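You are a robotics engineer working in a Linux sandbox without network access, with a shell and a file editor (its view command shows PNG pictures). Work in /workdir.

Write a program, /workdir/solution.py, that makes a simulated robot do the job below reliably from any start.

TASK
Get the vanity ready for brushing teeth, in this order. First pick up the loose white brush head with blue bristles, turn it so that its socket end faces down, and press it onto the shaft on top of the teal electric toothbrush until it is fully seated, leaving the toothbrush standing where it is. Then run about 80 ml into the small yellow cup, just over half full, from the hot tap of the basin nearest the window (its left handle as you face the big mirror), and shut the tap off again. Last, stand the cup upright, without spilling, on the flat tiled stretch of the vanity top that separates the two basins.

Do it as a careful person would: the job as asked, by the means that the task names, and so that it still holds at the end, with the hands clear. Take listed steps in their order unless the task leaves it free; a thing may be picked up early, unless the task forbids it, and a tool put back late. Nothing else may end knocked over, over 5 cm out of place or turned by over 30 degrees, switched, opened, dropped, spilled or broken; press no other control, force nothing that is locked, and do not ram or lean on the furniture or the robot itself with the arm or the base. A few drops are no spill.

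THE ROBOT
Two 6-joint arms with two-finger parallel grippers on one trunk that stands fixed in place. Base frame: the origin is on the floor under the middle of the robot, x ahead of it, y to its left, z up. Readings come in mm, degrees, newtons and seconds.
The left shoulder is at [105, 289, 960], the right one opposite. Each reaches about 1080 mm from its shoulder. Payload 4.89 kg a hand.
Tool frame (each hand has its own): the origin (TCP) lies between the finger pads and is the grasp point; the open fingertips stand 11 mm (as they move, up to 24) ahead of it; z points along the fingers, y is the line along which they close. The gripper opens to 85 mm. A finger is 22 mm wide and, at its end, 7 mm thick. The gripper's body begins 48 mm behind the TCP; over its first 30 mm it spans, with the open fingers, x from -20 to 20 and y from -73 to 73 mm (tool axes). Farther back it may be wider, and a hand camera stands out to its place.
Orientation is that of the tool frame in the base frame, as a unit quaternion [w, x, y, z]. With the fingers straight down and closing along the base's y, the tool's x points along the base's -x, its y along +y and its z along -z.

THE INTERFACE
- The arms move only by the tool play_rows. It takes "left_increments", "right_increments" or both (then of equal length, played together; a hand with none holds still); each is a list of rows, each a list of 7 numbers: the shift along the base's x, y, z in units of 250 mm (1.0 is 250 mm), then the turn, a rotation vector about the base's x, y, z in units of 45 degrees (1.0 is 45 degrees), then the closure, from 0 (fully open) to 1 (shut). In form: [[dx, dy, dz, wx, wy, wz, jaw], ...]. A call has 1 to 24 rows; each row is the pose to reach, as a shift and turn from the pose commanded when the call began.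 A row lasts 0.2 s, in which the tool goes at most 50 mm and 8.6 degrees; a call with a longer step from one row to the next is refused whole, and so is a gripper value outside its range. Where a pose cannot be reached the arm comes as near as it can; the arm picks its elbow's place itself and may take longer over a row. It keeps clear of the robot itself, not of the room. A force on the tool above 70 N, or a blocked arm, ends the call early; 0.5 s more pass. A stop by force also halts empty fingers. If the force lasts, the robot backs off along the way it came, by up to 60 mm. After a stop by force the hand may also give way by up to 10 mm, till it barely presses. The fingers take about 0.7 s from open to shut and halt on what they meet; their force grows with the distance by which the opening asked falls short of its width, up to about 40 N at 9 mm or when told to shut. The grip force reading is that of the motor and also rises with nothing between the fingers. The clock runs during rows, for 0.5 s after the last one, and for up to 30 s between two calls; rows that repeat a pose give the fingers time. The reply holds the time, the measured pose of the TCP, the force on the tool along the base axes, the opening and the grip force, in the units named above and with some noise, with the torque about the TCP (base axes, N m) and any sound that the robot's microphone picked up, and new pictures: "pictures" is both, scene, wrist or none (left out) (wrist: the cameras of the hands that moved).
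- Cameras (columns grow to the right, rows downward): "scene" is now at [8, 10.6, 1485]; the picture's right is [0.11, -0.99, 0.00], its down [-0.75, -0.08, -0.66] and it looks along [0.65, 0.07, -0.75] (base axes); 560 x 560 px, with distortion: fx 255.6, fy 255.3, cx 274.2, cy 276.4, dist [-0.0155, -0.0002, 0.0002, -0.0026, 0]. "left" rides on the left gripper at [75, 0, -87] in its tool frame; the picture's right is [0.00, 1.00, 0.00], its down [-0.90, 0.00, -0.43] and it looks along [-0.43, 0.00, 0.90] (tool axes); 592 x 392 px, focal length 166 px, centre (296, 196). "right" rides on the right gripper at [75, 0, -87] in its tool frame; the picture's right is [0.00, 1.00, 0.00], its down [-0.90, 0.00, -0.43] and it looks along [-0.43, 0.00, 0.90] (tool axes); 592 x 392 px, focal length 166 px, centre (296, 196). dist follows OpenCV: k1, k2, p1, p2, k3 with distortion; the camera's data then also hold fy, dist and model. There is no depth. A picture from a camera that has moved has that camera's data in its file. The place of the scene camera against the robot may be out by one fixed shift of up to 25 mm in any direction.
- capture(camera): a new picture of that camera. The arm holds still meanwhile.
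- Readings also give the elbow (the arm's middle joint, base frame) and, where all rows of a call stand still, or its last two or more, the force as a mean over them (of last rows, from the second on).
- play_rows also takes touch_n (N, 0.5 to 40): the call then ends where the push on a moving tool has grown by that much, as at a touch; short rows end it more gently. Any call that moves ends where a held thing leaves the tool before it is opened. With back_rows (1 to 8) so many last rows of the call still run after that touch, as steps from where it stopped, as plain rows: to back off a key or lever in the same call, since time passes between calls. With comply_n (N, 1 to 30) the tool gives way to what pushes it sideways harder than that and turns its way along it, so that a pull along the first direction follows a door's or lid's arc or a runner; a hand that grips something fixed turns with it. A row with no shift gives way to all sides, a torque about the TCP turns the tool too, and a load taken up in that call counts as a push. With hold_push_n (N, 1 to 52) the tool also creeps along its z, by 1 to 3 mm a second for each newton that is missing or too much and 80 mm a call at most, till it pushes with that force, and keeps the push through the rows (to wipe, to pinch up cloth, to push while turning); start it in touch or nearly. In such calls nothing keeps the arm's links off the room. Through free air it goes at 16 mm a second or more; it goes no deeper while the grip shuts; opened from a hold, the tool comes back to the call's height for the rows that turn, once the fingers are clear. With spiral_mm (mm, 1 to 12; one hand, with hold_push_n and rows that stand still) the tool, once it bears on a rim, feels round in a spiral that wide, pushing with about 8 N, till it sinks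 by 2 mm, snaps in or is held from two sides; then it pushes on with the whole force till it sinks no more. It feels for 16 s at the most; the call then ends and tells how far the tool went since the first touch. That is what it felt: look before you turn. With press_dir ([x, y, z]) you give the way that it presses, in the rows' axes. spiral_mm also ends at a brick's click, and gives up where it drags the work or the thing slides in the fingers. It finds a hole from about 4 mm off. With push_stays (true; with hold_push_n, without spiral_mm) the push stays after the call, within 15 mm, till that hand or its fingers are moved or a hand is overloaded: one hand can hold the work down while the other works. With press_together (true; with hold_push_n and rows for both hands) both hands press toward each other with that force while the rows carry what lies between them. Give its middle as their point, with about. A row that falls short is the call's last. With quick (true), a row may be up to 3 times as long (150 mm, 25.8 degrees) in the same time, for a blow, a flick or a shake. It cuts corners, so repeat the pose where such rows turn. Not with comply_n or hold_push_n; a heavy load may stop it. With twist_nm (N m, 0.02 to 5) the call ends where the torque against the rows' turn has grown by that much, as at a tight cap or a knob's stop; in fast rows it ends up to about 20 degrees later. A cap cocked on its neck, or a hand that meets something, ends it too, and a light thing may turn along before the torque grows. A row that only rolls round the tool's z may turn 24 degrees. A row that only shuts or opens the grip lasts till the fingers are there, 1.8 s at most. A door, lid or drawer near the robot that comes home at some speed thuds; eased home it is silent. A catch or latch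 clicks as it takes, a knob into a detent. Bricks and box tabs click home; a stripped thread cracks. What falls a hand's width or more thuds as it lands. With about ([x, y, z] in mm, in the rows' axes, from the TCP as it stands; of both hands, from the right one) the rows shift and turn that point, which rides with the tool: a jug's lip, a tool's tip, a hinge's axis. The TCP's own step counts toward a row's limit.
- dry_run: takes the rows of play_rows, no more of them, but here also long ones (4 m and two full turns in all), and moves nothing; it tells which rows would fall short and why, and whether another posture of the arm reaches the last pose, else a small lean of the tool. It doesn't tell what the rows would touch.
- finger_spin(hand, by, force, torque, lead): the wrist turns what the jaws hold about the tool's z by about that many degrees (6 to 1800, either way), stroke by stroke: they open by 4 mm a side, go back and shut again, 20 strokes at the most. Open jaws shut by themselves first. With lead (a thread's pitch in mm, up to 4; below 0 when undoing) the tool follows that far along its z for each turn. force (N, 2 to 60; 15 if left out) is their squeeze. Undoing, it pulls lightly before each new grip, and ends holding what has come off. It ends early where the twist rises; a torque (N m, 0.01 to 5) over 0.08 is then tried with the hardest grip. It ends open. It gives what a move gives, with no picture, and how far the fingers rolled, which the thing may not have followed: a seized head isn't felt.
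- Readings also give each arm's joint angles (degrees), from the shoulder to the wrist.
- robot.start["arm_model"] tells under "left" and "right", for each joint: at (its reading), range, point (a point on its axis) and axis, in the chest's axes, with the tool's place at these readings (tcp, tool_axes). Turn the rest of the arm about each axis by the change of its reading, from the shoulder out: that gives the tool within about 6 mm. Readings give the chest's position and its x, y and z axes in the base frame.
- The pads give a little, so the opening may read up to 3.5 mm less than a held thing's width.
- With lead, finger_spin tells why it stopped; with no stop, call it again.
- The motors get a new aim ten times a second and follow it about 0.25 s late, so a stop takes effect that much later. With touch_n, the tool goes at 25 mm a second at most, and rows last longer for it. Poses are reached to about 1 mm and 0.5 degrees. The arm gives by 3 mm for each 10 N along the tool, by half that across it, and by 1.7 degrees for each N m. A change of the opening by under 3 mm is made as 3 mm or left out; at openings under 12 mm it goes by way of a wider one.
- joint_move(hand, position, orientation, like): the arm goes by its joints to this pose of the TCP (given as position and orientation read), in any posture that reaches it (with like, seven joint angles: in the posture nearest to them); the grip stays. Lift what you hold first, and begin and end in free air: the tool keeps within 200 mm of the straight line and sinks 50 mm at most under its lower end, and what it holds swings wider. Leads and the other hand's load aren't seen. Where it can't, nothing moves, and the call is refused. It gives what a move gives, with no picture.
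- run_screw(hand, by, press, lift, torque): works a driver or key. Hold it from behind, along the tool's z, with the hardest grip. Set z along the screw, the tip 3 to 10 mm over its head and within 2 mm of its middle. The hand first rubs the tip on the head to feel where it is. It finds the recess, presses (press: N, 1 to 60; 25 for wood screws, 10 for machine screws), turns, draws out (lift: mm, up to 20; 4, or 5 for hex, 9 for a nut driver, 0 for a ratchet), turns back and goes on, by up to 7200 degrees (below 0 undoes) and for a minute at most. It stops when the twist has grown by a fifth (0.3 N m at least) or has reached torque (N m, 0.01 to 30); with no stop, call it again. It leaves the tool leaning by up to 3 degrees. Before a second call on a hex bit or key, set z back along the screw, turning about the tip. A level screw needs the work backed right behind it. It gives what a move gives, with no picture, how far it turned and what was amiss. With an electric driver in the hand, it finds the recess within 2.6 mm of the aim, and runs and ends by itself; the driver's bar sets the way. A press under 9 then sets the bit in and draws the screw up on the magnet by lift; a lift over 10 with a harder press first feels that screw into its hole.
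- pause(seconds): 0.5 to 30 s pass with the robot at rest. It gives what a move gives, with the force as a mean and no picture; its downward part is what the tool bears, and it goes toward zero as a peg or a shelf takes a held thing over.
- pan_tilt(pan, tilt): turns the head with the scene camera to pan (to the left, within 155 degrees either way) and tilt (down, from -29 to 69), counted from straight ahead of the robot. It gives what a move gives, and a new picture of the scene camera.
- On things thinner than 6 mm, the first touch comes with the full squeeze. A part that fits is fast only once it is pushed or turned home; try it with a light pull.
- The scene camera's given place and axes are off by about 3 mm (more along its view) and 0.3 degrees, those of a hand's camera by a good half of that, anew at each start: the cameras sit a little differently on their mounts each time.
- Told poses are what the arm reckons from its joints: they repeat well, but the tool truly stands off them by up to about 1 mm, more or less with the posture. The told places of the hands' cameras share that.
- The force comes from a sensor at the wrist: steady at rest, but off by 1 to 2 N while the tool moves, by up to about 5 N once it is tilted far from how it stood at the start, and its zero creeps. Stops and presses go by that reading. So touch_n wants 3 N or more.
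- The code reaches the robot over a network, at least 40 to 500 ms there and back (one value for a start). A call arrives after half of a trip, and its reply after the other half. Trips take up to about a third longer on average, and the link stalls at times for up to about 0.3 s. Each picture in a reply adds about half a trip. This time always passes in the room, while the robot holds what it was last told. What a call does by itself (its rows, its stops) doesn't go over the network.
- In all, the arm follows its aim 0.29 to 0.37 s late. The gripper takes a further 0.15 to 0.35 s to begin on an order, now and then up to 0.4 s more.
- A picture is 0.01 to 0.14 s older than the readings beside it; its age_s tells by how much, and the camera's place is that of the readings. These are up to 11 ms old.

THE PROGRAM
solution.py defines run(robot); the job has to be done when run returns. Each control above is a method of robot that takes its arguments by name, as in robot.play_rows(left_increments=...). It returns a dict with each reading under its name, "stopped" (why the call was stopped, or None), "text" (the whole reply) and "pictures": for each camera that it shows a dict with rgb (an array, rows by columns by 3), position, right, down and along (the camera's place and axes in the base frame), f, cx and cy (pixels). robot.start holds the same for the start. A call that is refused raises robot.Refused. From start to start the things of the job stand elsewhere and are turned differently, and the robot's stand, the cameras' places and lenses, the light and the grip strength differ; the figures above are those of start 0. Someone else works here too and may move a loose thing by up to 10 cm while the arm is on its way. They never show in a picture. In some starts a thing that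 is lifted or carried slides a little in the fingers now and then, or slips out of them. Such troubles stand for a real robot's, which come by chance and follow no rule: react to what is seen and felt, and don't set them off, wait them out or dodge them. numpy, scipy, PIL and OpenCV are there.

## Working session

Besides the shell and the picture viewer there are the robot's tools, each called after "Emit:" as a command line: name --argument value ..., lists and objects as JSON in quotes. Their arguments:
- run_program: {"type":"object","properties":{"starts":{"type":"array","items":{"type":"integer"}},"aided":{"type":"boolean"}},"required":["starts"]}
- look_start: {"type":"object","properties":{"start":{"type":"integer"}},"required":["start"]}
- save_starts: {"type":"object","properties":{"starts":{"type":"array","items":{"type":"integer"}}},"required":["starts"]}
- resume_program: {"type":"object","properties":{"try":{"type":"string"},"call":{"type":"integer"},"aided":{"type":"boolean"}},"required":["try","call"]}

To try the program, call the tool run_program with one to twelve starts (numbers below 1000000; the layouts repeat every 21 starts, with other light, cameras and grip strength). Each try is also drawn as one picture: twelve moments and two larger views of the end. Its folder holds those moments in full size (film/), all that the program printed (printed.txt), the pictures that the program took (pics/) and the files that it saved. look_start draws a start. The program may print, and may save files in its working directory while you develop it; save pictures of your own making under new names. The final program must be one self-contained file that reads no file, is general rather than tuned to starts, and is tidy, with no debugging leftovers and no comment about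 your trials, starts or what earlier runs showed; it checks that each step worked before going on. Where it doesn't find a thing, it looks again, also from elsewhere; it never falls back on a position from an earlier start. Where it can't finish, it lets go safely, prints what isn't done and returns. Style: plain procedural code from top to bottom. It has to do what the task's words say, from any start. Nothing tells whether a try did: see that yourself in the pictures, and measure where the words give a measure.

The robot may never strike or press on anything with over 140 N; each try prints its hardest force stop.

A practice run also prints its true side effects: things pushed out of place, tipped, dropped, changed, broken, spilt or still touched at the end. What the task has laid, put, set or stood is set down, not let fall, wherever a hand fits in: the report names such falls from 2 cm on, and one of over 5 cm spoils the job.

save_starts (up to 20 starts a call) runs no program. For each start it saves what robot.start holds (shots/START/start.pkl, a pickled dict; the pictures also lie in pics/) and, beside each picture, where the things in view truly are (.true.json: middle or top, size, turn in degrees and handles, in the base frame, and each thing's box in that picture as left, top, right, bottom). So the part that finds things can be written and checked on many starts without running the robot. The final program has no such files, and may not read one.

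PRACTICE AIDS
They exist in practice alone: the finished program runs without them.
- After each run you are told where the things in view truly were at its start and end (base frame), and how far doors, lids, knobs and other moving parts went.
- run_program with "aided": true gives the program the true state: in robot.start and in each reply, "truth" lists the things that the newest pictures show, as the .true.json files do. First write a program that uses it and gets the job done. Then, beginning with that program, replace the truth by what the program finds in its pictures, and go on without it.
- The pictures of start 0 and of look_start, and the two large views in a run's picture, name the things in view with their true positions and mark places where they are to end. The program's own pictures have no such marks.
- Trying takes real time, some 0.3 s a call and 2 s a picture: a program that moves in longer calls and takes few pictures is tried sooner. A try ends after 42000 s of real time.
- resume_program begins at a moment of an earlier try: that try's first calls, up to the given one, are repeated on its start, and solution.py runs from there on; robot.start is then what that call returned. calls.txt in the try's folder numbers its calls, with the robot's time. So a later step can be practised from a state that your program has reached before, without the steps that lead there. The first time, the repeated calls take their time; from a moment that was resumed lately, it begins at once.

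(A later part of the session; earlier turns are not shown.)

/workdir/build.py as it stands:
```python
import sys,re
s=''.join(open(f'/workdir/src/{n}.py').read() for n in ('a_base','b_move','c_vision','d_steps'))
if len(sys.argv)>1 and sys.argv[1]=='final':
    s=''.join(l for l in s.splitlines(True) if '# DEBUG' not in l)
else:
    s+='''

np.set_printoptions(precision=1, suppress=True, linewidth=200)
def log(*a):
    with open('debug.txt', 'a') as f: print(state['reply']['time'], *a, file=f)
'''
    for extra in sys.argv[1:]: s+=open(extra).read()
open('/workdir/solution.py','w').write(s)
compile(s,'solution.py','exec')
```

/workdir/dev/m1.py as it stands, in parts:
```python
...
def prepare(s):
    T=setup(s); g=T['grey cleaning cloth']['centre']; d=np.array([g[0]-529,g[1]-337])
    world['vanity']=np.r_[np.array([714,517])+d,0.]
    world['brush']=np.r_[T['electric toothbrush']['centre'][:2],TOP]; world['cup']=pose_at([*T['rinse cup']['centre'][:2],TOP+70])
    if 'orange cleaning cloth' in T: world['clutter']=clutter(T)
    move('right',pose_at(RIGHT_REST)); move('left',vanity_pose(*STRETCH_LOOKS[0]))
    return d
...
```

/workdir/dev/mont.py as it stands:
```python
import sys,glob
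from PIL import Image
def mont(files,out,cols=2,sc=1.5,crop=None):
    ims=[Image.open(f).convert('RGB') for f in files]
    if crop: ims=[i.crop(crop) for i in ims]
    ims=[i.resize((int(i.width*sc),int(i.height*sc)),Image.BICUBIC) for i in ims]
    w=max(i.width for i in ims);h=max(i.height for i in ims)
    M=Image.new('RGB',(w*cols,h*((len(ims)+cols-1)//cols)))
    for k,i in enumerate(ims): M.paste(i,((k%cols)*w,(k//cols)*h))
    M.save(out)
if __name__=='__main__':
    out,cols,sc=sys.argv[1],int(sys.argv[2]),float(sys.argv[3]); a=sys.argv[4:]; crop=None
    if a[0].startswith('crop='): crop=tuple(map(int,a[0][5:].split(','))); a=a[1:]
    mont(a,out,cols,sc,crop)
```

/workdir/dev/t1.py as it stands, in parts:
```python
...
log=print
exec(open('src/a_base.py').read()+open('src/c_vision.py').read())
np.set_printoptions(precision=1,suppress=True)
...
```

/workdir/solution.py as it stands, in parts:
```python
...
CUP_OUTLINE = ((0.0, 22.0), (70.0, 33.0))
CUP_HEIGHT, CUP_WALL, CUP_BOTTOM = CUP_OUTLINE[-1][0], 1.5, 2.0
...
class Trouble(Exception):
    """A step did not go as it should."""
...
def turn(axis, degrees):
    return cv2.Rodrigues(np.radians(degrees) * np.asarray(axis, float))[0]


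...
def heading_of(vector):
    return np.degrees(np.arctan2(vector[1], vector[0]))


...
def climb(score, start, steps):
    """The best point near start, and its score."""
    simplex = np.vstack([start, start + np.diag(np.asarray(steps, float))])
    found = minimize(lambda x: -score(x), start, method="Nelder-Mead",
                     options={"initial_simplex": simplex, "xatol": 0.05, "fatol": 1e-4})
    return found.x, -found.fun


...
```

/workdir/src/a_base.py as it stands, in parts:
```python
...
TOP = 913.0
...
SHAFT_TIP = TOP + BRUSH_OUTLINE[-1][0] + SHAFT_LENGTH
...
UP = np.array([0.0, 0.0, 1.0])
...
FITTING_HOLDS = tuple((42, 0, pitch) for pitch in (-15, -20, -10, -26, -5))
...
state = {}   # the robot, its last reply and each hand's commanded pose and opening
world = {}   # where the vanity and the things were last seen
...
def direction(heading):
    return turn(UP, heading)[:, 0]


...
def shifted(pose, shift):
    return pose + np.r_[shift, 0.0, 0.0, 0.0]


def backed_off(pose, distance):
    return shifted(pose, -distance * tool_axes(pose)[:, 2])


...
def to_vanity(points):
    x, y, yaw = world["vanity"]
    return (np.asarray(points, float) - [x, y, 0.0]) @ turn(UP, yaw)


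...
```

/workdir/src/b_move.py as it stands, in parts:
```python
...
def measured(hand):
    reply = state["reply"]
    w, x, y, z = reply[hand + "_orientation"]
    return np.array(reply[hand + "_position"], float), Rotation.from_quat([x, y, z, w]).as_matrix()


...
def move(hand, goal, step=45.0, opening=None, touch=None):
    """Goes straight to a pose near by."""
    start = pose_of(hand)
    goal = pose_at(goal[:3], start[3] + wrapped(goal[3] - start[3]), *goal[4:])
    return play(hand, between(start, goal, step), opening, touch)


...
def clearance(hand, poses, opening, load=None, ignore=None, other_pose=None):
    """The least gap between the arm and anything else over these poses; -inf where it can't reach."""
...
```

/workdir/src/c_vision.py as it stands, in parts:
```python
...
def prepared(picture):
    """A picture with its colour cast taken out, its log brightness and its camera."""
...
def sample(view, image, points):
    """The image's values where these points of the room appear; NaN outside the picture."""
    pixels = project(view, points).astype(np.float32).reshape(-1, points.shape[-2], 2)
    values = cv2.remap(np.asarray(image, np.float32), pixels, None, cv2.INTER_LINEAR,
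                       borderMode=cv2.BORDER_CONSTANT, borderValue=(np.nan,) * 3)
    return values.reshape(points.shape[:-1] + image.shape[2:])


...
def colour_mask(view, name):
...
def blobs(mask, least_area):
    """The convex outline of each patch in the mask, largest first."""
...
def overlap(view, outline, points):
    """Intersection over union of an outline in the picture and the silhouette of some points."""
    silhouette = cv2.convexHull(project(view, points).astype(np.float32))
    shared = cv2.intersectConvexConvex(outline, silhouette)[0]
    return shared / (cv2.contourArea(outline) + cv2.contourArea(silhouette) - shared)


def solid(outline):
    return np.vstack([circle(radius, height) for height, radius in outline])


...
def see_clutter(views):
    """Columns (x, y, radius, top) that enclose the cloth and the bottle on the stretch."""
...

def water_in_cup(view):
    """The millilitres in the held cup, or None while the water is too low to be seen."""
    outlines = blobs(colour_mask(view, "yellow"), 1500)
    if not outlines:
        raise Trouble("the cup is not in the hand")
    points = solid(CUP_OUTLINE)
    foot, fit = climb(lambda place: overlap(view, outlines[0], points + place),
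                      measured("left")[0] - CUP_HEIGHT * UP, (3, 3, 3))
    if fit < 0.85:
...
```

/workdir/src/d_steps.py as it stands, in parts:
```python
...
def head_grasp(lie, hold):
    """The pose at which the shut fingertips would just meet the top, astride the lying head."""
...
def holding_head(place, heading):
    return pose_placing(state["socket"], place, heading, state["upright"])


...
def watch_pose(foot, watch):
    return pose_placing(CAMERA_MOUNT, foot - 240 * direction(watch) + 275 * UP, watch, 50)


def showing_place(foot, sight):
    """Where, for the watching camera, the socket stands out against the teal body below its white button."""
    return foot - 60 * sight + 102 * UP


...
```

```bash
cd /workdir && cat > dev/vol.py <<'EOF'
import sys,glob,re,numpy as np
for f in sorted(sum([glob.glob(f'/workdir/runs/{r}_*/debug.txt') for r in sys.argv[1:]],[])):
    T=[];V=[];lev=[]
    for l in open(f):
        w=l.split()
        if len(w)>3 and w[1]=='t': T.append((float(w[2]),float(w[3])))
        if 'volume' in l: V.append(w[-1][:4] if 'hand' in l else w[2][:4])
    if not T: continue
    T=np.array(T); p=np.polyfit(T[:,0],T[:,1],1); res=T[:,1]-np.polyval(p,T[:,0])
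    print(f.split('/')[3], 'flow %.1f T %.1f -> %.0f res %.1f'%(p[0],T[-1,0],p[0]*(T[-1,0]+1),res.std()), V, np.diff(T[:,1]).round(0).astype(int).tolist())
EOF
python dev/vol.py 024 027; tail -30 runs/027_start14/calls.txt | grep capture; ls runs/027_start14/pics | grep png | tail -14
```

```text
024_start13 flow 4.9 T 11.3 -> 60 res 1.5 ['None', '74.8', '80.1', '81.9'] [7, 9, 7, 13, 5]
024_start17 flow 2.7 T 22.1 -> 62 res 2.3 ['71.3', '80.7', '85.6'] [6, 4, 3, 9, 9, 5, 2, 3, 4, 6]
024_start3 flow 4.9 T 13.2 -> 70 res 2.7 ['None', '78.3', '78.3'] [5, 4, 5, 11, 11, 6, 9]
024_start4 flow 4.2 T 14.6 -> 66 res 1.8 ['None', '81.9', '88.7'] [6, 7, 2, 7, 8, 9, 4, 9]
024_start6 flow 5.2 T 10.6 -> 60 res 1.3 ['None', '78.9', '80.1'] [6, 9, 8, 8, 12]
024_start7 flow 5.2 T 12.1 -> 69 res 0.8 ['None', '83.8', '85.6'] [8, 10, 9, 6, 9, 9]
027_start100 flow 4.1 T 14.6 -> 64 res 0.7 ['75.4', '80.1', '80.7'] [6, 6, 7, 6, 7, 6, 4, 8]
027_start101 flow 4.5 T 13.6 -> 66 res 1.1 ['None', '78.9', '83.1'] [8, 4, 8, 8, 8, 8, 6]
027_start106 flow 3.3 T 17.8 -> 62 res 2.5 ['87.4', '91.2'] [4, 7, 4, 8, 5, 5, 2, 0, 11, 8]
027_start107 flow 4.7 T 13.1 -> 67 res 0.9 ['67.4', '79.5', '82.5'] [9, 6, 9, 8, 9, 10]
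027_start113 flow 5.4 T 10.7 -> 63 res 1.1 ['None', 'None', '78.3', '80.7'] [6, 11, 9, 10, 7]
027_start12 flow 4.4 T 13.3 -> 63 res 1.2 ['71.9', '85.0', '83.1'] [9, 7, 6, 5, 8, 9, 4]
027_start14 flow 3.5 T 16.8 -> 62 res 2.1 ['None', '90.6', '96.3'] [1, 5, 9, 6, 6, 2, 4, 9, 8]
027_start18 flow 7.5 T 9.1 -> 76 res 1.7 ['71.9', '79.5', '85.6'] [12, 10, 12, 17]
027_start19 flow 4.8 T 11.7 -> 61 res 0.3 ['65.7', '78.3', '79.5'] [8, 7, 7, 7, 8, 8]
027_start20 flow 4.2 T 13.4 -> 61 res 1.2 ['67.9', '80.1', '80.1'] [8, 4, 7, 8, 4, 10, 6]
027_start5 flow 4.6 T 13.7 -> 68 res 1.9 ['70.8', '78.3', '82.5'] [8, 9, 4, 7, 6, 12, 8]
115 199.0 s capture
125 219.1 s capture
128 222.8 s capture
130 224.5 s capture
135 232.3 s capture
141 246.4 s capture
085_left.png
097_left.png
103_left.png
105_left.png
114_left.png
130_left.png
134_left.png
141_left.png
143_left.png
155_left.png
158_left.png
160_left.png
166_left.png
173_left.png
```

```bash
cd /workdir && ls runs/027_start106/pics | grep png | tail -9 | tr '\n' ' '; python dev/mont.py /tmp/m.png 3 2.2 crop=196,130,396,300 runs/027_start14/pics/{114,130,134,166}_left.png; grep "  t " runs/027_start106/debug.txt | cut -c1-50; sed -n '84,96p' runs/027_start106/calls.txt
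```

```text
100_left.png 117_left.png 124_left.png 127_left.png 139_left.png 142_left.png 144_left.png 150_left.png 157_left.png 131.1    t 2.2 70.3 None
132.6    t 3.7 74.4 None
134.2    t 5.3 81.5 None
135.7    t 6.8 85.6 3.4465983535402014
137.3    t 8.4 93.8 3.7528422073669625
138.9    t 10.0 98.9 3.755020455168785
140.4    t 11.5 104.0 3.7190374050229846
142.0    t 13.1 106.0 3.494270339624513
143.6    t 14.7 106.0 3.1499200038950734
145.1    t 16.2 117.2 3.202730852047111
146.7    t 17.8 125.4 3.3200020644973547
84 135.7 s pause
85 137.3 s pause
86 138.9 s pause
87 140.4 s pause
88 142.0 s pause
89 143.6 s pause
90 145.1 s pause
91 146.7 s pause
92 148.2 s play_rows
93 149.7 s pause
94 149.8 s capture
95 154.6 s play_rows
96 157.0 s play_rows
```

View /tmp/m.png

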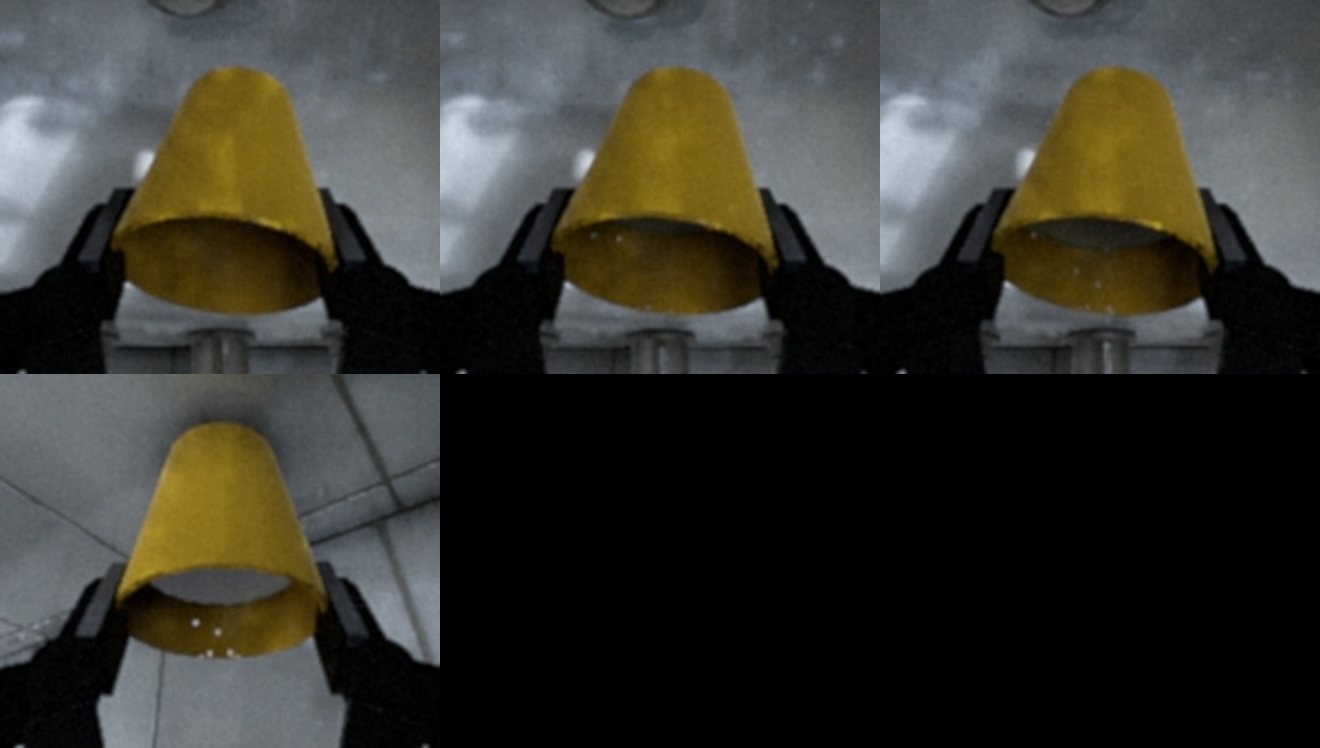

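```bash
cd /workdir && ls runs/027_start5/pics | grep right.png | tr '\n' ' '; f=$(ls runs/027_start5/pics/*right.png | sed -n 2,3p); g=$(ls runs/027_start15/pics/*left.png | sed -n 3,4p); python dev/mont.py /tmp/m.png 2 1.1 $f $g; cat dev/mock.py; cat dev/m1.py
```

```text
000_right.png 032_right.png 035_right.png 037_right.png 040_right.png 042_right.png 044_right.png 047_right.png 049_right.png 053_right.png 055_right.png 057_right.png 059_right.png 087_right.png import sys,pickle,json,glob,time,types,numpy as np
sys.path.insert(0,'/workdir')
import solution as S
from scipy.spatial.transform import Rotation
np.set_printoptions(precision=0,suppress=True,linewidth=200)
L=[]; S.log=lambda *a: L.append(a)
def play(hand,poses,opening=None,touch=None):
    arm=S.state[hand]; q=S.state['reply'][hand+'_joint angles']
    if opening is not None: arm['opening']=opening
    for p in poses:
        q2=S.solve_arm(hand,p,q)
        if q2 is None: print('   !!IK',hand,p,np.round(q))
        else: q=q2
    S.state['reply'][hand+'_joint angles']=q; arm.update(pose=poses[-1],axes=S.tool_axes(poses[-1]))
    S.state['reply'][hand+'_position']=poses[-1][:3]; x,y,z,w=Rotation.from_matrix(arm['axes']).as_quat(); S.state['reply'][hand+'_orientation']=[w,x,y,z]
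    play.last=poses
    return touch is not None
S.play=play
def setup(s):
    st=pickle.load(open(f'/workdir/shots/{s}/start.pkl','rb')); S.begin(types.SimpleNamespace(start=st)); S.state['reply']=dict(st)
    T={}
    for f in glob.glob(f'/workdir/shots/{s}/**/*.true.json',recursive=True):
        d=json.load(open(f))
        for x in (d if isinstance(d,list) else d.get('things',d.get('truth'))): T[x['name']]=x
    return T
import sys; sys.path.insert(0,'/workdir/dev')
from mock import *
from solution import *
import solution as S
play=S.play
def clutter(T):
    c=np.array(T['orange cleaning cloth']['centre']); return np.array([[c[0]+x,c[1]+y,12,TOP+45] for x in range(-110,111,16) for y in range(-110,95,16) if abs(x)+abs(y)<130]+[[730,c[1]-211,40,TOP+210]],float)
def prepare(s):
    T=setup(s); g=T['grey cleaning cloth']['centre']; d=np.array([g[0]-529,g[1]-337])
    world['vanity']=np.r_[np.array([714,517])+d,0.]
    world['brush']=np.r_[T['electric toothbrush']['centre'][:2],TOP]; world['cup']=pose_at([*T['rinse cup']['centre'][:2],TOP+70])
    if 'orange cleaning cloth' in T: world['clutter']=clutter(T)
    move('right',pose_at(RIGHT_REST)); move('left',vanity_pose(*STRETCH_LOOKS[0]))
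    return d
def tr(tag,hand,goal,op=None):
    L.clear(); t=time.process_time()
    try: travel(hand,goal,op)
    except Trouble as e: print('  FAIL',tag,e,end=''); move(hand,goal); return
    w=[l for l in L if 'way' in l[0]]
    if w: print(' %s[%d n%d e%s z%.0f %.1fs]'%(tag,w[0][1],w[0][2],w[0][4],w[0][5],time.process_time()-t),end='')
if __name__=='__main__':
  for s in range(21):
    d=prepare(s); print(s,end=':')
    lie=np.array([580+d[0],190+d[1],0.])
    hold=roomiest(FITTING_HOLDS+OTHER_HOLDS,lambda h: room_at_head(lie,h),4.0); print(hold,L[-1][1],end='')
    g=head_grasp(lie,hold); tr('head','left',shifted(g,100*UP),36.); move('left',g,opening=0.)
    axes=measured('left')[1]; socket=(np.r_[lie[:2],TOP+7]-shifted(g,UP)[:3])@axes*[1,0,1]; along=direction(lie[2])@axes
    state.update(load_name='head',load=np.array([[*(socket+t*along),9] for t in range(7,70,14)]),socket=socket,upright=90.+hold[2]); move('left',shifted(g,20*UP))
    foot=world['brush']; h,w=plan_fitting(foot); print(' fit',h,w,L[-1][1],end='')
    tr('watch','right',watch_pose(foot,w),0.); tr('show','left',holding_head(showing_place(foot,direction(w))+60*UP,h))
    move('left',holding_head(showing_place(foot,direction(w)),h)); move('left',holding_head([*foot[:2],SHAFT_TIP-16],h))
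    state.update(load=None,load_name=None,head_on=True); move('left',backed_off(pose_of('left'),60),opening=45.)
    tr('rest','right',pose_at(RIGHT_REST),85.); tr('look','left',vanity_pose(*STRETCH_LOOKS[1]),85.)
    tr('tap','left',vanity_pose(FAUCET_LOOKS[0],0,20),85.); state['tap_open']=True
    cup=roomiest(upright_poses(world['cup'][:3]),room_at_cup); print(' cup',cup[3],L[-1][1],end='')
    tr('cup','left',backed_off(cup_grasp(cup),90)); move('left',shifted(cup_grasp(cup),15*UP),opening=50.); state.update(load_name='cup',load=cup_balls(25.),slant=25.)
    tr('basin','left',vanity_pose([-16,16,940],0,25))
    for places in (PARKING_PLACES,GOAL_PLACES):
        c=roomiest([c for p in places for c in upright_poses(from_vanity([*p,TOP+70]))],lambda c:min(room_at_cup(c,25.),room_at_cup(c,35.))); print(' put',to_vanity(c[:3])[:2],c[3],L[-1][1],end='')
        tr('put','left',shifted(cup_grasp(c),15*UP))
    print()
```

View /tmp/m.png

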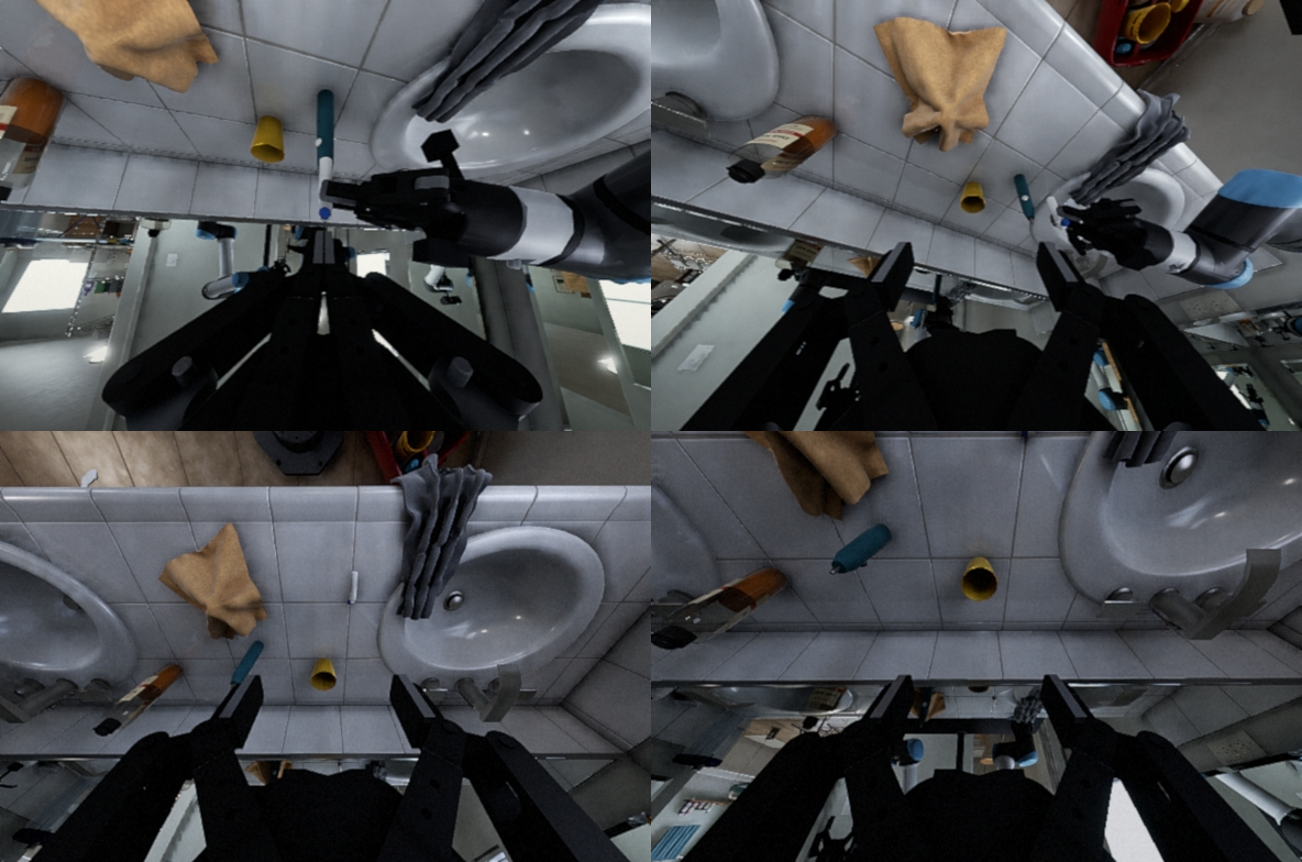

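```bash
cd /workdir && cat > dev/m2.py <<'EOF'
import sys; sys.path.insert(0,'/workdir/dev')
from m1 import *
import json,glob
from PIL import Image
def load(p):
    d=json.load(open(p[:-4]+'.json')); d['rgb']=np.array(Image.open(p).convert('RGB')); return S.prepared(d)
def real_clutter(run):
    ps=sorted(glob.glob(f'/workdir/runs/{run}/pics/*left.png'))[1:4]
    return see_clutter([load(p) for p in ps])
def show(c):
    v=to_vanity(np.c_[c[:,:2],c[:,3]]); 
    xs=sorted(set(v[:,0].round()));ys=sorted(set(v[:,1].round()))
    for x in xs[::-1]:
        print('%5d'%x,''.join(('%3d'%((v[(v[:,0].round()==x)&(v[:,1].round()==y)][0,2]-TOP)/15) if ((v[:,0].round()==x)&(v[:,1].round()==y)).any() else '  .') for y in np.arange(max(ys),min(ys)-1,-16)))
    print(max(ys),min(ys))
if __name__=='__main__':
    run=sys.argv[1]; s=int(run.split('start')[1])%21
    d=prepare(s); world['clutter']=real_clutter(run); show(world['clutter']); print(to_vanity(world['brush']))
    lie=np.array([580+d[0],190+d[1],0.]); hold=FITTING_HOLDS[0]
    g=head_grasp(lie,hold); move('left',g,opening=0.)
    axes=measured('left')[1]; socket=(np.r_[lie[:2],TOP+7]-shifted(g,UP)[:3])@axes*[1,0,1]; along=direction(lie[2])@axes
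    state.update(load_name='head',load=np.array([[*(socket+t*along),9] for t in range(7,70,14)]),socket=socket,upright=90.+hold[2]); move('left',shifted(g,20*UP))
    foot=world['brush']
    for apart in (90,105,75):
      for h in (-45,-55,-35,-65,-25,-75,-15,-5):
        w=h+apart; watcher, shown = watch_pose(foot, w), showing_place(foot, direction(w)); tip = np.r_[foot[:2], SHAFT_TIP]
        poses = [holding_head(place, h) for place in (shown + 60 * UP, shown, tip, tip - 20 * UP)]
        print(h,w,[round(float(clearance("left",[p],14.,None,"brush",watcher)),0) for p in poses+[backed_off(poses[-1],60)]], round(float(clearance("right", [watcher], 0.0, other_pose=poses[1])),0))
EOF
python dev/m2.py 027_start15
```

```text
  158   .  .  .  .  .  .  .  .  .  .  .  .  .  .  .  .  .  .  1  4  6
  142   .  .  .  .  .  .  .  .  .  .  .  .  .  .  .  .  .  7 10  9  9
  126   .  .  .  .  .  .  .  .  .  .  .  .  .  .  .  .  . 11 10  7  2
  110   .  .  .  .  .  .  .  .  .  .  .  .  .  .  .  .  . 15  7  3  .
   30   .  .  .  .  .  .  1  1  .  .  .  .  .  .  .  .  .  .  .  .  .
   14   .  .  .  .  .  3  3  2  2  1  .  .  .  .  .  .  .  .  .  .  .
   -2   .  .  .  4  5  5  4  4  3  1  .  .  .  .  .  .  .  .  .  .  .
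  -18   .  .  6  7  6  5  5  4  3  1  .  .  .  .  .  .  .  .  .  .  .
  -34   3  8  8  7  6  6  5  4  2  .  .  .  .  .  .  .  .  .  .  .  .
  -50   9  9  8  7  7  6  5  4  2  1  .  .  .  .  .  .  .  .  .  .  .
  -66  10  9  8  8  7  6  5  4  3  2  2  1  .  .  .  .  .  .  .  .  .
  -82   .  9  9  8  7  6  6  5  4  3  3  2  .  .  .  .  .  .  .  .  .
  -98   .  .  8  8  7  6  5  5  4  3  3  2  1  .  .  .  .  .  .  .  .
 -114   .  .  9  8  7  7  6  5  5  4  3  2  2  1  .  .  .  .  .  .  .
 -130   .  .  9  8  7  7  6  5  4  4  3  2  1  1  .  .  .  .  .  .  .
 -146   .  .  8  7  6  6  5  4  4  3  2  1  1  .  .  .  .  .  .  .  .
 -162   .  .  6  6  5  4  4  3  2  1  1  .  .  .  .  .  .  .  .  .  .
 -178   .  .  4  3  3  2  1  .  .  .  .  .  .  .  .  .  .  .  .  .  .
 -194   .  .  3  2  2  1  .  .  .  .  .  .  .  .  .  .  .  .  .  .  .
 -210   .  .  2  1  .  .  .  .  .  .  .  .  .  .  .  .  .  .  .  .  .
-537.0 -857.0
[  48. -567.  913.]
-45 45 [-6.0, -13.0, 29.0, 26.0, 50.0] 92.0
-55 35 [8.0, -11.0, 48.0, 42.0, 58.0] 92.0
-35 55 [-7.0, -20.0, 9.0, 8.0, 48.0] 92.0
-65 25 [27.0, -7.0, 65.0, 48.0, 70.0] 92.0
-25 65 [-5.0, -35.0, -8.0, -12.0, 40.0] 92.0
-75 15 [31.0, -12.0, 66.0, 56.0, 83.0] 92.0
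-15 75 [-1.0, -33.0, -16.0, -23.0, 18.0] 92.0
-5 85 [14.0, -23.0, -9.0, -21.0, -3.0] 62.0
-45 60 [-19.0, -23.0, 29.0, 26.0, 50.0] 98.0
-55 50 [-5.0, -11.0, 48.0, 42.0, 58.0] 98.0
-35 70 [-17.0, -33.0, 9.0, 8.0, 48.0] 98.0
-65 40 [15.0, -4.0, 65.0, 48.0, 70.0] 98.0
-25 80 [-5.0, -37.0, -8.0, -12.0, 40.0] 80.0
-75 30 [35.0, -5.0, 73.0, 56.0, 83.0] 98.0
-15 90 [-3.0, -31.0, -16.0, -23.0, 18.0] 45.0
-5 100 [-inf, -inf, -inf, -inf, -inf] -inf
-45 30 [9.0, -11.0, 29.0, 26.0, 50.0] 82.0
-55 20 [22.0, -9.0, 47.0, 42.0, 58.0] 82.0
-35 40 [4.0, -10.0, 9.0, 8.0, 48.0] 82.0
-65 10 [22.0, -12.0, 47.0, 48.0, 69.0] 82.0
-25 50 [-6.0, -26.0, -8.0, -12.0, 40.0] 82.0
-75 0 [22.0, -10.0, 47.0, 56.0, 69.0] 82.0
-15 60 [-5.0, -36.0, -16.0, -23.0, 18.0] 82.0
-5 70 [11.0, -29.0, -9.0, -21.0, -3.0] 82.0
```

```bash
cd /workdir && cp -r src /tmp/src_027 && python - <<'EOF'
p='src/c_vision.py'; s=open(p).read()
a=s.index('def water_in_cup(view):')
s=s[:a]+'''def cup_in_hand(view):
    """The place of the held cup's foot and its axes, which lean if it has slid in the fingers."""
    outlines = blobs(colour_mask(view, "yellow"), 1500)
    if not outlines:
        raise Trouble("the cup is not in the hand")
    points = solid(CUP_OUTLINE) - CUP_HEIGHT * UP

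    def score(values):
        lean = np.r_[values[3:], 0.0]
        return overlap(view, outlines[0], values[:3] + points @ turn(lean, 1).T) - LEAN_COST * np.linalg.norm(lean)

    values = np.r_[measured("left")[0], 0.0, 0.0]
    for _ in range(3):
        values, fit = climb(score, values, (4, 4, 4, 8, 8))
    log('   cup in hand', values[:3] - measured("left")[0], values[3:], round(fit, 3))  # DEBUG
    if fit < 0.85 or np.linalg.norm(values[3:]) > 28:
        raise Trouble("the cup does not hang upright in the hand")
    axes = turn([*values[3:], 0.0], 1)
    return values[:3] - CUP_HEIGHT * axes[:, 2], axes


def water_in_cup(view):
    """The millilitres in the held cup, by the water line on its far wall; None while that is too low to be seen."""
    foot, axes = cup_in_hand(view)
    camera = (view["position"] - foot) @ axes
    away = heading_of(-camera)
    heights, radii = np.transpose(CUP_OUTLINE)
    levels = np.arange(15.0, CUP_HEIGHT - 2, 0.25)
    inner = np.interp(levels, heights, radii) - CUP_WALL
    far_side = np.array([direction(away + angle) for angle in np.linspace(-24, 24, 17)])
    wall = inner[:, None, None] * far_side + levels[:, None, None] * UP
    at_rim = wall + (CUP_HEIGHT - wall[..., 2:]) / (camera[2] - wall[..., 2:]) * (camera - wall)
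    shown = np.linalg.norm(at_rim[..., :2], axis=2) < radii[-1] - CUP_WALL - 3
    saturation = sample(view, cv2.cvtColor(view["rgb"] + 4, cv2.COLOR_RGB2HSV)[..., 1], foot + wall @ axes.T)
    rows = np.flatnonzero(shown.sum(1) >= 5)
    yellow = np.array([np.median(saturation[row, shown[row]]) for row in rows])
    log('   wall', levels[rows][0], (100 * yellow[::8]).astype(int))  # DEBUG
    split = np.cumsum(np.r_[0, min(0.58, yellow.min() / 2 + WALL_SHARE) - yellow[:-1]]).argmax()
    if split < 4:
        return None
    level = wall[rows[split], len(far_side) // 2] @ axes[2] / axes[2, 2]
    low, high = np.interp([CUP_BOTTOM, level], heights, radii) - CUP_WALL
    log('   level', level)  # DEBUG
    return np.pi / 3000 * (level - CUP_BOTTOM) * (low * low + low * high + high * high)


LEAN_COST = 0.001
WALL_SHARE = 0.38
'''
open(p,'w').write(s)
EOF
python build.py
cat > dev/t10.py <<'EOF'
import sys,glob,json,re,numpy as np
sys.path.insert(0,'/workdir/dev'); sys.path.insert(0,'/workdir')
import solution as S
from PIL import Image
L=[]; S.log=lambda *a: L.append(a)
def load(p):
    d=json.load(open(p[:-4]+'.json')); d['rgb']=np.array(Image.open(p).convert('RGB')); return S.prepared(d)
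def tcp(v):
    r,d,a=v['axes']; z=0.902*a-0.431*d; x=-0.902*d-0.431*a
    return v['position']-75*x+87*z, np.c_[x,r,z]
runs=sorted(sum([glob.glob(f'/workdir/runs/{r}_*') for r in sys.argv[1].split(',')],[]))
for r in runs:
    n=sum('cup in hand' in l for l in open(r+'/debug.txt'))
    if not n: continue
    vs=[]
    for p in sorted(glob.glob(r+'/pics/*left.png'))[-16:]:
        v=load(p); b=S.blobs(S.colour_mask(v,'yellow'),1500)
        if b and S.cv2.contourArea(b[0])>5000: vs.append(v)
    for S.LEAN_COST,S.WALL_SHARE in eval(sys.argv[2]):
        out=[]
        for v in vs:
            S.measured=lambda h: tcp(v); L.clear()
            try: w=S.water_in_cup(v)
            except S.Trouble as e: w=-1
            out.append('%s(%s %.2f)'%('--' if w is None else round(w),','.join('%.0f'%x for x in L[0][2]),L[0][3]))
        print(r[-12:],S.LEAN_COST,S.WALL_SHARE,' '.join(out))
EOF
python dev/t10.py 024,027 "[(0.001,.38),(0.002,.38),(1,.38)]"
```

```text
/024_start13 0.001 0.38 --(-0,-1 0.99) --(-0,-2 0.99) 75(-0,-1 0.99) 80(-0,-2 0.98) 81(-0,-1 0.99)
/024_start13 0.002 0.38 --(-0,-1 0.99) --(-0,-2 0.99) 75(-0,-1 0.98) 81(-0,-1 0.98) 81(-0,-0 0.99)
/024_start13 1 0.38 --(-0,-0 0.98) --(-0,0 0.98) 74(-0,0 0.98) 79(0,-0 0.98) 81(0,-0 0.99)
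/024_start17 0.001 0.38 --(-0,-2 0.98) 72(-0,-1 0.98) 81(-0,-1 0.98) 85(-0,-0 0.98)
/024_start17 0.002 0.38 --(-0,-2 0.98) 72(-0,-1 0.98) 81(-0,-1 0.98) 85(0,-0 0.98)
/024_start17 1 0.38 --(-0,0 0.97) 71(-0,-0 0.97) 80(-0,0 0.97) 85(-0,-0 0.98)
s/024_start3 0.001 0.38 --(0,-1 0.99) --(0,-1 0.99) 77(-0,-1 0.99) 78(0,-1 0.98)
s/024_start3 0.002 0.38 --(0,-1 0.99) --(0,-1 0.99) 77(-0,-1 0.99) 78(0,-1 0.98)
s/024_start3 1 0.38 --(-0,0 0.99) --(-0,-0 0.99) 77(0,0 0.99) 77(0,-0 0.98)
s/024_start4 0.001 0.38 --(0,-2 0.98) --(0,-1 0.99) 83(0,-1 0.99) 88(-0,-0 0.98)
s/024_start4 0.002 0.38 --(0,-2 0.98) --(0,-1 0.99) 83(0,-1 0.98) 88(-0,-0 0.98)
s/024_start4 1 0.38 --(-0,-0 0.97) --(-0,0 0.98) 82(-0,0 0.98) 87(0,0 0.98)
s/024_start6 0.001 0.38 --(-0,-1 0.99) --(-0,-2 0.98) 79(-0,-2 0.98) 80(-0,-0 0.99)
s/024_start6 0.002 0.38 --(-0,-1 0.98) --(-0,-1 0.98) 78(-0,-2 0.98) 80(-0,-0 0.99)
s/024_start6 1 0.38 --(-0,-0 0.98) --(-0,0 0.98) 77(0,-0 0.98) 80(0,0 0.99)
s/024_start7 0.001 0.38 --(0,-0 0.91) --(-0,-2 0.97) --(-0,-1 0.97) 84(-0,-2 0.97) 85(-1,-1 0.98)
s/024_start7 0.002 0.38 --(0,-0 0.91) --(-0,-1 0.97) --(-0,-1 0.97) 84(-0,-1 0.97) 85(-0,-1 0.98)
s/024_start7 1 0.38 --(-0,-0 0.91) --(0,0 0.97) --(0,0 0.97) 83(0,-0 0.97) 84(0,0 0.98)
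027_start100 0.001 0.38 53(0,0 0.97) --(-0,-0 0.99) 76(0,-1 0.99) 80(0,-1 0.99) 79(0,1 0.98) 80(0,0 0.99)
027_start100 0.002 0.38 54(0,0 0.97) --(-0,-0 0.99) 76(0,-1 0.99) 80(0,-1 0.99) 79(0,1 0.98) 80(0,0 0.99)
027_start100 1 0.38 54(-0,-0 0.97) --(0,-0 0.99) 74(0,-0 0.98) 79(-0,0 0.98) 80(-0,-0 0.98) 80(-0,-0 0.99)
027_start101 0.001 0.38 --(-0,-1 0.99) --(-0,-1 0.99) --(-0,-2 0.99) 84(-1,-1 0.98)
027_start101 0.002 0.38 --(-0,-1 0.99) --(-0,-1 0.99) --(-0,-2 0.98) 83(-0,-0 0.98)
027_start101 1 0.38 --(-0,0 0.98) --(0,-0 0.99) 78(-0,0 0.98) 83(-0,0 0.98)
027_start106 0.001 0.38 --(-0,-2 0.98) 88(0,-2 0.98) 91(-0,-0 0.98)
027_start106 0.002 0.38 --(0,-2 0.98) 88(0,-2 0.98) 90(-0,-0 0.98)
027_start106 1 0.38 --(0,-0 0.98) 86(-0,-0 0.98) 90(0,0 0.98)
027_start107 0.001 0.38 --(-0,-0 0.98) 68(-0,-1 0.98) 80(-0,-1 0.98) 81(0,1 0.98)
027_start107 0.002 0.38 --(-0,-0 0.98) 68(-0,-1 0.98) 80(-0,-1 0.98) 81(0,1 0.98)
027_start107 1 0.38 --(0,0 0.98) 67(0,0 0.98) 80(0,-0 0.98) 82(0,-0 0.98)
027_start113 0.001 0.38 --(0,-1 0.98) --(0,-2 0.98) --(0,-2 0.98) 78(1,-2 0.99) 81(-1,-1 0.98)
027_start113 0.002 0.38 --(0,-1 0.98) --(0,-1 0.98) --(0,-1 0.98) 78(0,-1 0.98) 81(-1,-1 0.98)
027_start113 1 0.38 --(0,-0 0.98) --(0,0 0.98) --(0,0 0.98) 77(-0,-0 0.98) 80(0,-0 0.98)
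/027_start12 0.001 0.38 --(-7,-0 0.96) 70(-7,2 0.97) 85(-7,1 0.98) 84(-1,-2 0.98)
/027_start12 0.002 0.38 --(-7,-0 0.95) 70(-7,2 0.96) 85(-7,1 0.97) 84(-1,-2 0.98)
/027_start12 1 0.38 --(0,0 0.90) 72(-0,0 0.89) 84(-0,-0 0.90) 83(-0,0 0.98)
/027_start14 0.001 0.38 --(5,-7 0.97) --(5,-7 0.97) --(5,-7 0.97) 95(0,-0 0.98)
/027_start14 0.002 0.38 --(5,-7 0.96) --(5,-6 0.96) 97(5,-7 0.96) 95(0,-0 0.98)
/027_start14 1 0.38 --(-0,-0 0.91) --(0,0 0.92) 89(-0,-0 0.92) 95(-0,-0 0.98)
/027_start18 0.001 0.38 --(0,-2 0.98) --(-0,-2 0.98) 81(-0,-2 0.98) 85(-0,-0 0.99)
/027_start18 0.002 0.38 --(0,-2 0.98) --(-0,-2 0.98) 81(-0,-2 0.98) 85(-0,-0 0.99)
/027_start18 1 0.38 --(-0,-0 0.97) 71(0,-0 0.97) 80(0,0 0.97) 85(0,0 0.99)
/027_start19 0.001 0.38 --(-0,-2 0.99) --(0,-2 0.99) 79(0,-2 0.99) 81(-1,-2 0.98)
/027_start19 0.002 0.38 --(0,-2 0.98) --(0,-2 0.98) 79(0,-2 0.98) 81(-1,-2 0.98)
/027_start19 1 0.38 --(-0,0 0.98) 65(-0,-0 0.98) 78(-0,0 0.98) 79(0,-0 0.98)
/027_start20 0.001 0.38 --(0,-1 0.96) --(0,-1 0.98) 80(0,-0 0.99) 81(-1,-1 0.94)
/027_start20 0.002 0.38 --(0,-1 0.96) --(0,-1 0.98) 80(0,-0 0.98) 81(-1,-1 0.93)
/027_start20 1 0.38 --(0,0 0.96) 68(0,-0 0.98) 80(0,0 0.98) 80(-0,-0 0.93)
s/027_start5 0.001 0.38 --(-1,-1 0.99) 72(-1,-3 0.99) 81(-0,-4 0.98) 82(0,-0 0.98)
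s/027_start5 0.002 0.38 --(-1,-1 0.99) 72(-0,-3 0.98) 81(-0,-4 0.98) 81(0,-0 0.98)
s/027_start5 1 0.38 --(0,-0 0.98) 70(-0,-0 0.97) 77(0,0 0.97) 81(-0,0 0.98)
```

```bash
cd /workdir && python - <<'EOF'
p='src/c_vision.py'; s=open(p).read()
s=s.replace('''    split = np.cumsum(np.r_[0, min(0.58, yellow.min() / 2 + WALL_SHARE) - yellow[:-1]]).argmax()
    if split < 4:
        return None
    level = wall[rows[split], len(far_side) // 2] @ axes[2] / axes[2, 2]
''','''    wet = yellow[:24].argmin()
    if yellow[wet] > 0.53:
        return None
    line = wet + np.cumsum(min(0.58, yellow[wet] / 2 + WALL_SHARE) - yellow[wet:]).argmax()
    level = wall[rows[line], len(far_side) // 2] @ axes[2] / axes[2, 2]
''')
open(p,'w').write(s)
EOF
python build.py; python dev/t10.py 016,019,024,027 "[(0.002,.36)]"
```

```text
/016_start11 0.002 0.36 --(0,-1 0.98) 68(0,-1 0.98) --(-0,-2 0.98) 70(-0,-2 0.98) --(-0,-1 0.98) 70(0,-2 0.98) 70(0,-1 0.98) 82(0,-2 0.98) 91(0,-1 0.98)
s/016_start2 0.002 0.36 --(-0,-3 0.97) --(-0,-4 0.98) --(-0,-4 0.98) --(-0,-4 0.97) --(0,-4 0.97) --(-0,-4 0.98) --(-0,-4 0.97) --(0,-4 0.97) --(0,-3 0.97)
s/016_start8 0.002 0.36 --(0,-1 0.98) --(0,-2 0.98) --(0,-2 0.98) --(0,-3 0.98) --(-0,-1 0.98) --(-0,-2 0.98) --(0,-3 0.97) --(-0,-2 0.98) --(0,-2 0.98)
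s/016_start9 0.002 0.36 --(-1,-2 0.98) --(-0,-2 0.98) --(-0,-2 0.98) --(-0,-3 0.98) --(0,-2 0.98) --(-0,-3 0.98) --(-0,-2 0.98)
/019_start10 0.002 0.36 --(0,0 0.99) --(1,-1 0.98) 75(0,-1 0.99) 80(0,-0 0.99)
/019_start16 0.002 0.36 --(-0,-1 0.98) 80(0,-2 0.98)
/019_start21 0.002 0.36 --(-0,-1 0.98) --(-0,-1 0.98) 77(-0,-1 0.99)
s/019_start5 0.002 0.36 -1(0,0 0.00) --(-3,-2 0.97) --(-3,-2 0.97) --(-3,-3 0.97)
/024_start13 0.002 0.36 --(-0,-1 0.99) --(-0,-2 0.99) 74(-0,-1 0.98) 79(-0,-1 0.98) 81(-0,-0 0.99)
/024_start17 0.002 0.36 --(-0,-2 0.98) 71(-0,-1 0.98) 81(-0,-1 0.98) 85(0,-0 0.98)
s/024_start3 0.002 0.36 --(0,-1 0.99) 64(0,-1 0.99) 77(-0,-1 0.99) 77(0,-1 0.98)
s/024_start4 0.002 0.36 --(0,-2 0.98) 69(0,-1 0.99) 82(0,-1 0.98) 87(-0,-0 0.98)
s/024_start6 0.002 0.36 --(-0,-1 0.98) --(-0,-1 0.98) 78(-0,-2 0.98) 79(-0,-0 0.99)
s/024_start7 0.002 0.36 --(0,-0 0.91) --(-0,-1 0.97) 70(-0,-1 0.97) 83(-0,-1 0.97) 84(-0,-1 0.98)
027_start100 0.002 0.36 52(0,0 0.97) --(-0,-0 0.99) 75(0,-1 0.99) 80(0,-1 0.99) 78(0,1 0.98) 79(0,0 0.99)
027_start101 0.002 0.36 --(-0,-1 0.99) 65(-0,-1 0.99) 80(-0,-2 0.98) 83(-0,-0 0.98)
027_start106 0.002 0.36 --(0,-2 0.98) 88(0,-2 0.98) 90(-0,-0 0.98)
027_start107 0.002 0.36 --(-0,-0 0.98) 67(-0,-1 0.98) 80(-0,-1 0.98) 80(0,1 0.98)
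027_start113 0.002 0.36 --(0,-1 0.98) --(0,-1 0.98) 67(0,-1 0.98) 78(0,-1 0.98) 80(-1,-1 0.98)
/027_start12 0.002 0.36 --(-7,-0 0.95) 69(-7,2 0.96) 85(-7,1 0.97) --(-1,-2 0.98)
/027_start14 0.002 0.36 --(5,-7 0.96) --(5,-6 0.96) --(5,-7 0.96) 95(0,-0 0.98)
/027_start18 0.002 0.36 --(0,-2 0.98) 73(-0,-2 0.98) 80(-0,-2 0.98) 84(-0,-0 0.99)
/027_start19 0.002 0.36 --(0,-2 0.98) 65(0,-2 0.98) 79(0,-2 0.98) 80(-1,-2 0.98)
/027_start20 0.002 0.36 --(0,-1 0.96) 68(0,-1 0.98) 79(0,-0 0.98) 80(-1,-1 0.93)
s/027_start5 0.002 0.36 --(-1,-1 0.99) 71(-0,-3 0.98) 81(-0,-4 0.98) 81(0,-0 0.98)
```

```bash
cd /workdir && cat > dev/t11.py <<'EOF'
import sys; sys.argv=[sys.argv[0],'none','[]']+sys.argv[1:]
exec(open('/workdir/dev/t10.py').read())
S.LEAN_COST,S.WALL_SHARE=.002,.36
for p in sys.argv[3:]:
    v=load(p); S.measured=lambda h: tcp(v); L.clear(); print(p[-25:],S.water_in_cup(v)); print(*L,sep='\n')
EOF
sed -i 's/(100 \* yellow\[::8\])/(100 * yellow[:64:4])/' src/c_vision.py; python build.py; f=$(ls runs/027_start12/pics/*left.png | tail -2 | head -1); python dev/t11.py $f runs/027_start14/pics/{130,134}_left.png; python dev/mont.py /tmp/m.png 2 3 crop=226,190,366,290 $f runs/027_start14/pics/134_left.png
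```

```text
start12/pics/188_left.png None
('   cup in hand', array([-1.5, -0.8, -5.2]), array([-0.6, -1.8]), np.float64(0.983))
('   wall', np.float64(29.25), array([75, 77, 79, 77, 74, 73, 66, 43, 28, 27, 27, 28, 31, 32, 31, 34]))
start14/pics/130_left.png None
('   cup in hand', array([-3.4,  0.4,  7.8]), array([ 5.1, -6.5]), np.float64(0.96))
('   wall', np.float64(30.25), array([81, 79, 78, 80, 80, 74, 69, 59, 42, 33, 31, 46, 63, 76, 79, 79]))
start14/pics/134_left.png None
('   cup in hand', array([-3.7,  0.3,  7.8]), array([ 5.2, -6.7]), np.float64(0.964))
('   wall', np.float64(29.75), array([82, 80, 80, 80, 81, 78, 73, 66, 48, 27, 24, 25, 26, 28, 29, 30]))
```

View /tmp/m.png

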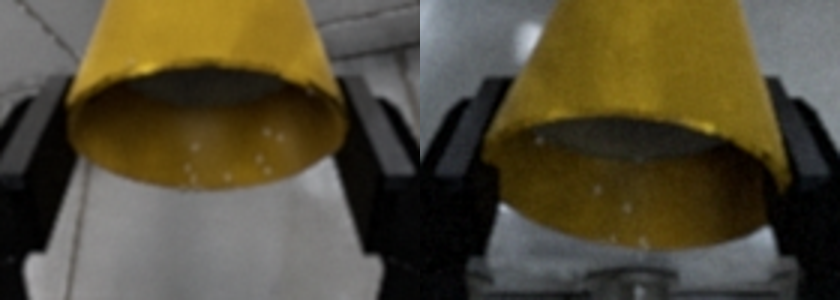

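```bash
cd /workdir && python - <<'EOF'
p='src/c_vision.py'; s=open(p).read()
s=s.replace('''    wet = yellow[:24].argmin()
    if yellow[wet] > 0.53:''','''    wet = yellow[:56].argmin()
    if yellow[wet] > 0.5:''')
open(p,'w').write(s)
EOF
python build.py; python dev/t10.py 016,019,024,027 "[(0.002,.36)]"
```

```text
/016_start11 0.002 0.36 --(0,-1 0.98) 68(0,-1 0.98) --(-0,-2 0.98) 69(-0,-2 0.98) --(-0,-1 0.98) 70(0,-2 0.98) 69(0,-1 0.98) 81(0,-2 0.98) 91(0,-1 0.98)
s/016_start2 0.002 0.36 --(-0,-3 0.97) --(-0,-4 0.98) --(-0,-4 0.98) --(-0,-4 0.97) --(0,-4 0.97) --(-0,-4 0.98) --(-0,-4 0.97) --(0,-4 0.97) 79(0,-3 0.97)
s/016_start8 0.002 0.36 --(0,-1 0.98) --(0,-2 0.98) --(0,-2 0.98) --(0,-3 0.98) --(-0,-1 0.98) --(-0,-2 0.98) --(0,-3 0.97) 77(-0,-2 0.98) 84(0,-2 0.98)
s/016_start9 0.002 0.36 --(-1,-2 0.98) --(-0,-2 0.98) --(-0,-2 0.98) --(-0,-3 0.98) --(0,-2 0.98) 71(-0,-3 0.98) 77(-0,-2 0.98)
/019_start10 0.002 0.36 --(0,0 0.99) --(1,-1 0.98) 75(0,-1 0.99) 80(0,-0 0.99)
/019_start16 0.002 0.36 --(-0,-1 0.98) 80(0,-2 0.98)
/019_start21 0.002 0.36 --(-0,-1 0.98) --(-0,-1 0.98) 77(-0,-1 0.99)
s/019_start5 0.002 0.36 -1(0,0 0.00) --(-3,-2 0.97) 74(-3,-2 0.97) 80(-3,-3 0.97)
/024_start13 0.002 0.36 --(-0,-1 0.99) --(-0,-2 0.99) 74(-0,-1 0.98) 79(-0,-1 0.98) 81(-0,-0 0.99)
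/024_start17 0.002 0.36 --(-0,-2 0.98) 71(-0,-1 0.98) 81(-0,-1 0.98) 85(0,-0 0.98)
s/024_start3 0.002 0.36 --(0,-1 0.99) 64(0,-1 0.99) 77(-0,-1 0.99) 77(0,-1 0.98)
s/024_start4 0.002 0.36 --(0,-2 0.98) --(0,-1 0.99) 82(0,-1 0.98) 87(-0,-0 0.98)
s/024_start6 0.002 0.36 --(-0,-1 0.98) --(-0,-1 0.98) 78(-0,-2 0.98) 79(-0,-0 0.99)
s/024_start7 0.002 0.36 --(0,-0 0.91) --(-0,-1 0.97) --(-0,-1 0.97) 83(-0,-1 0.97) 84(-0,-1 0.98)
027_start100 0.002 0.36 52(0,0 0.97) --(-0,-0 0.99) 75(0,-1 0.99) 80(0,-1 0.99) 78(0,1 0.98) 79(0,0 0.99)
027_start101 0.002 0.36 --(-0,-1 0.99) --(-0,-1 0.99) 79(-0,-2 0.98) 83(-0,-0 0.98)
027_start106 0.002 0.36 --(0,-2 0.98) 87(0,-2 0.98) 90(-0,-0 0.98)
027_start107 0.002 0.36 --(-0,-0 0.98) 67(-0,-1 0.98) 80(-0,-1 0.98) 80(0,1 0.98)
027_start113 0.002 0.36 --(0,-1 0.98) --(0,-1 0.98) 67(0,-1 0.98) 78(0,-1 0.98) 80(-1,-1 0.98)
/027_start12 0.002 0.36 --(-7,-0 0.95) 69(-7,2 0.96) 84(-7,1 0.97) 84(-1,-2 0.98)
/027_start14 0.002 0.36 --(5,-7 0.96) 78(5,-6 0.96) 96(5,-7 0.96) 95(0,-0 0.98)
/027_start18 0.002 0.36 --(0,-2 0.98) 72(-0,-2 0.98) 80(-0,-2 0.98) 84(-0,-0 0.99)
/027_start19 0.002 0.36 --(0,-2 0.98) 65(0,-2 0.98) 79(0,-2 0.98) 80(-1,-2 0.98)
/027_start20 0.002 0.36 --(0,-1 0.96) 68(0,-1 0.98) 79(0,-0 0.98) 80(-1,-1 0.93)
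s/027_start5 0.002 0.36 --(-1,-1 0.99) 71(-0,-3 0.98) 80(-0,-4 0.98) 81(0,-0 0.98)
```

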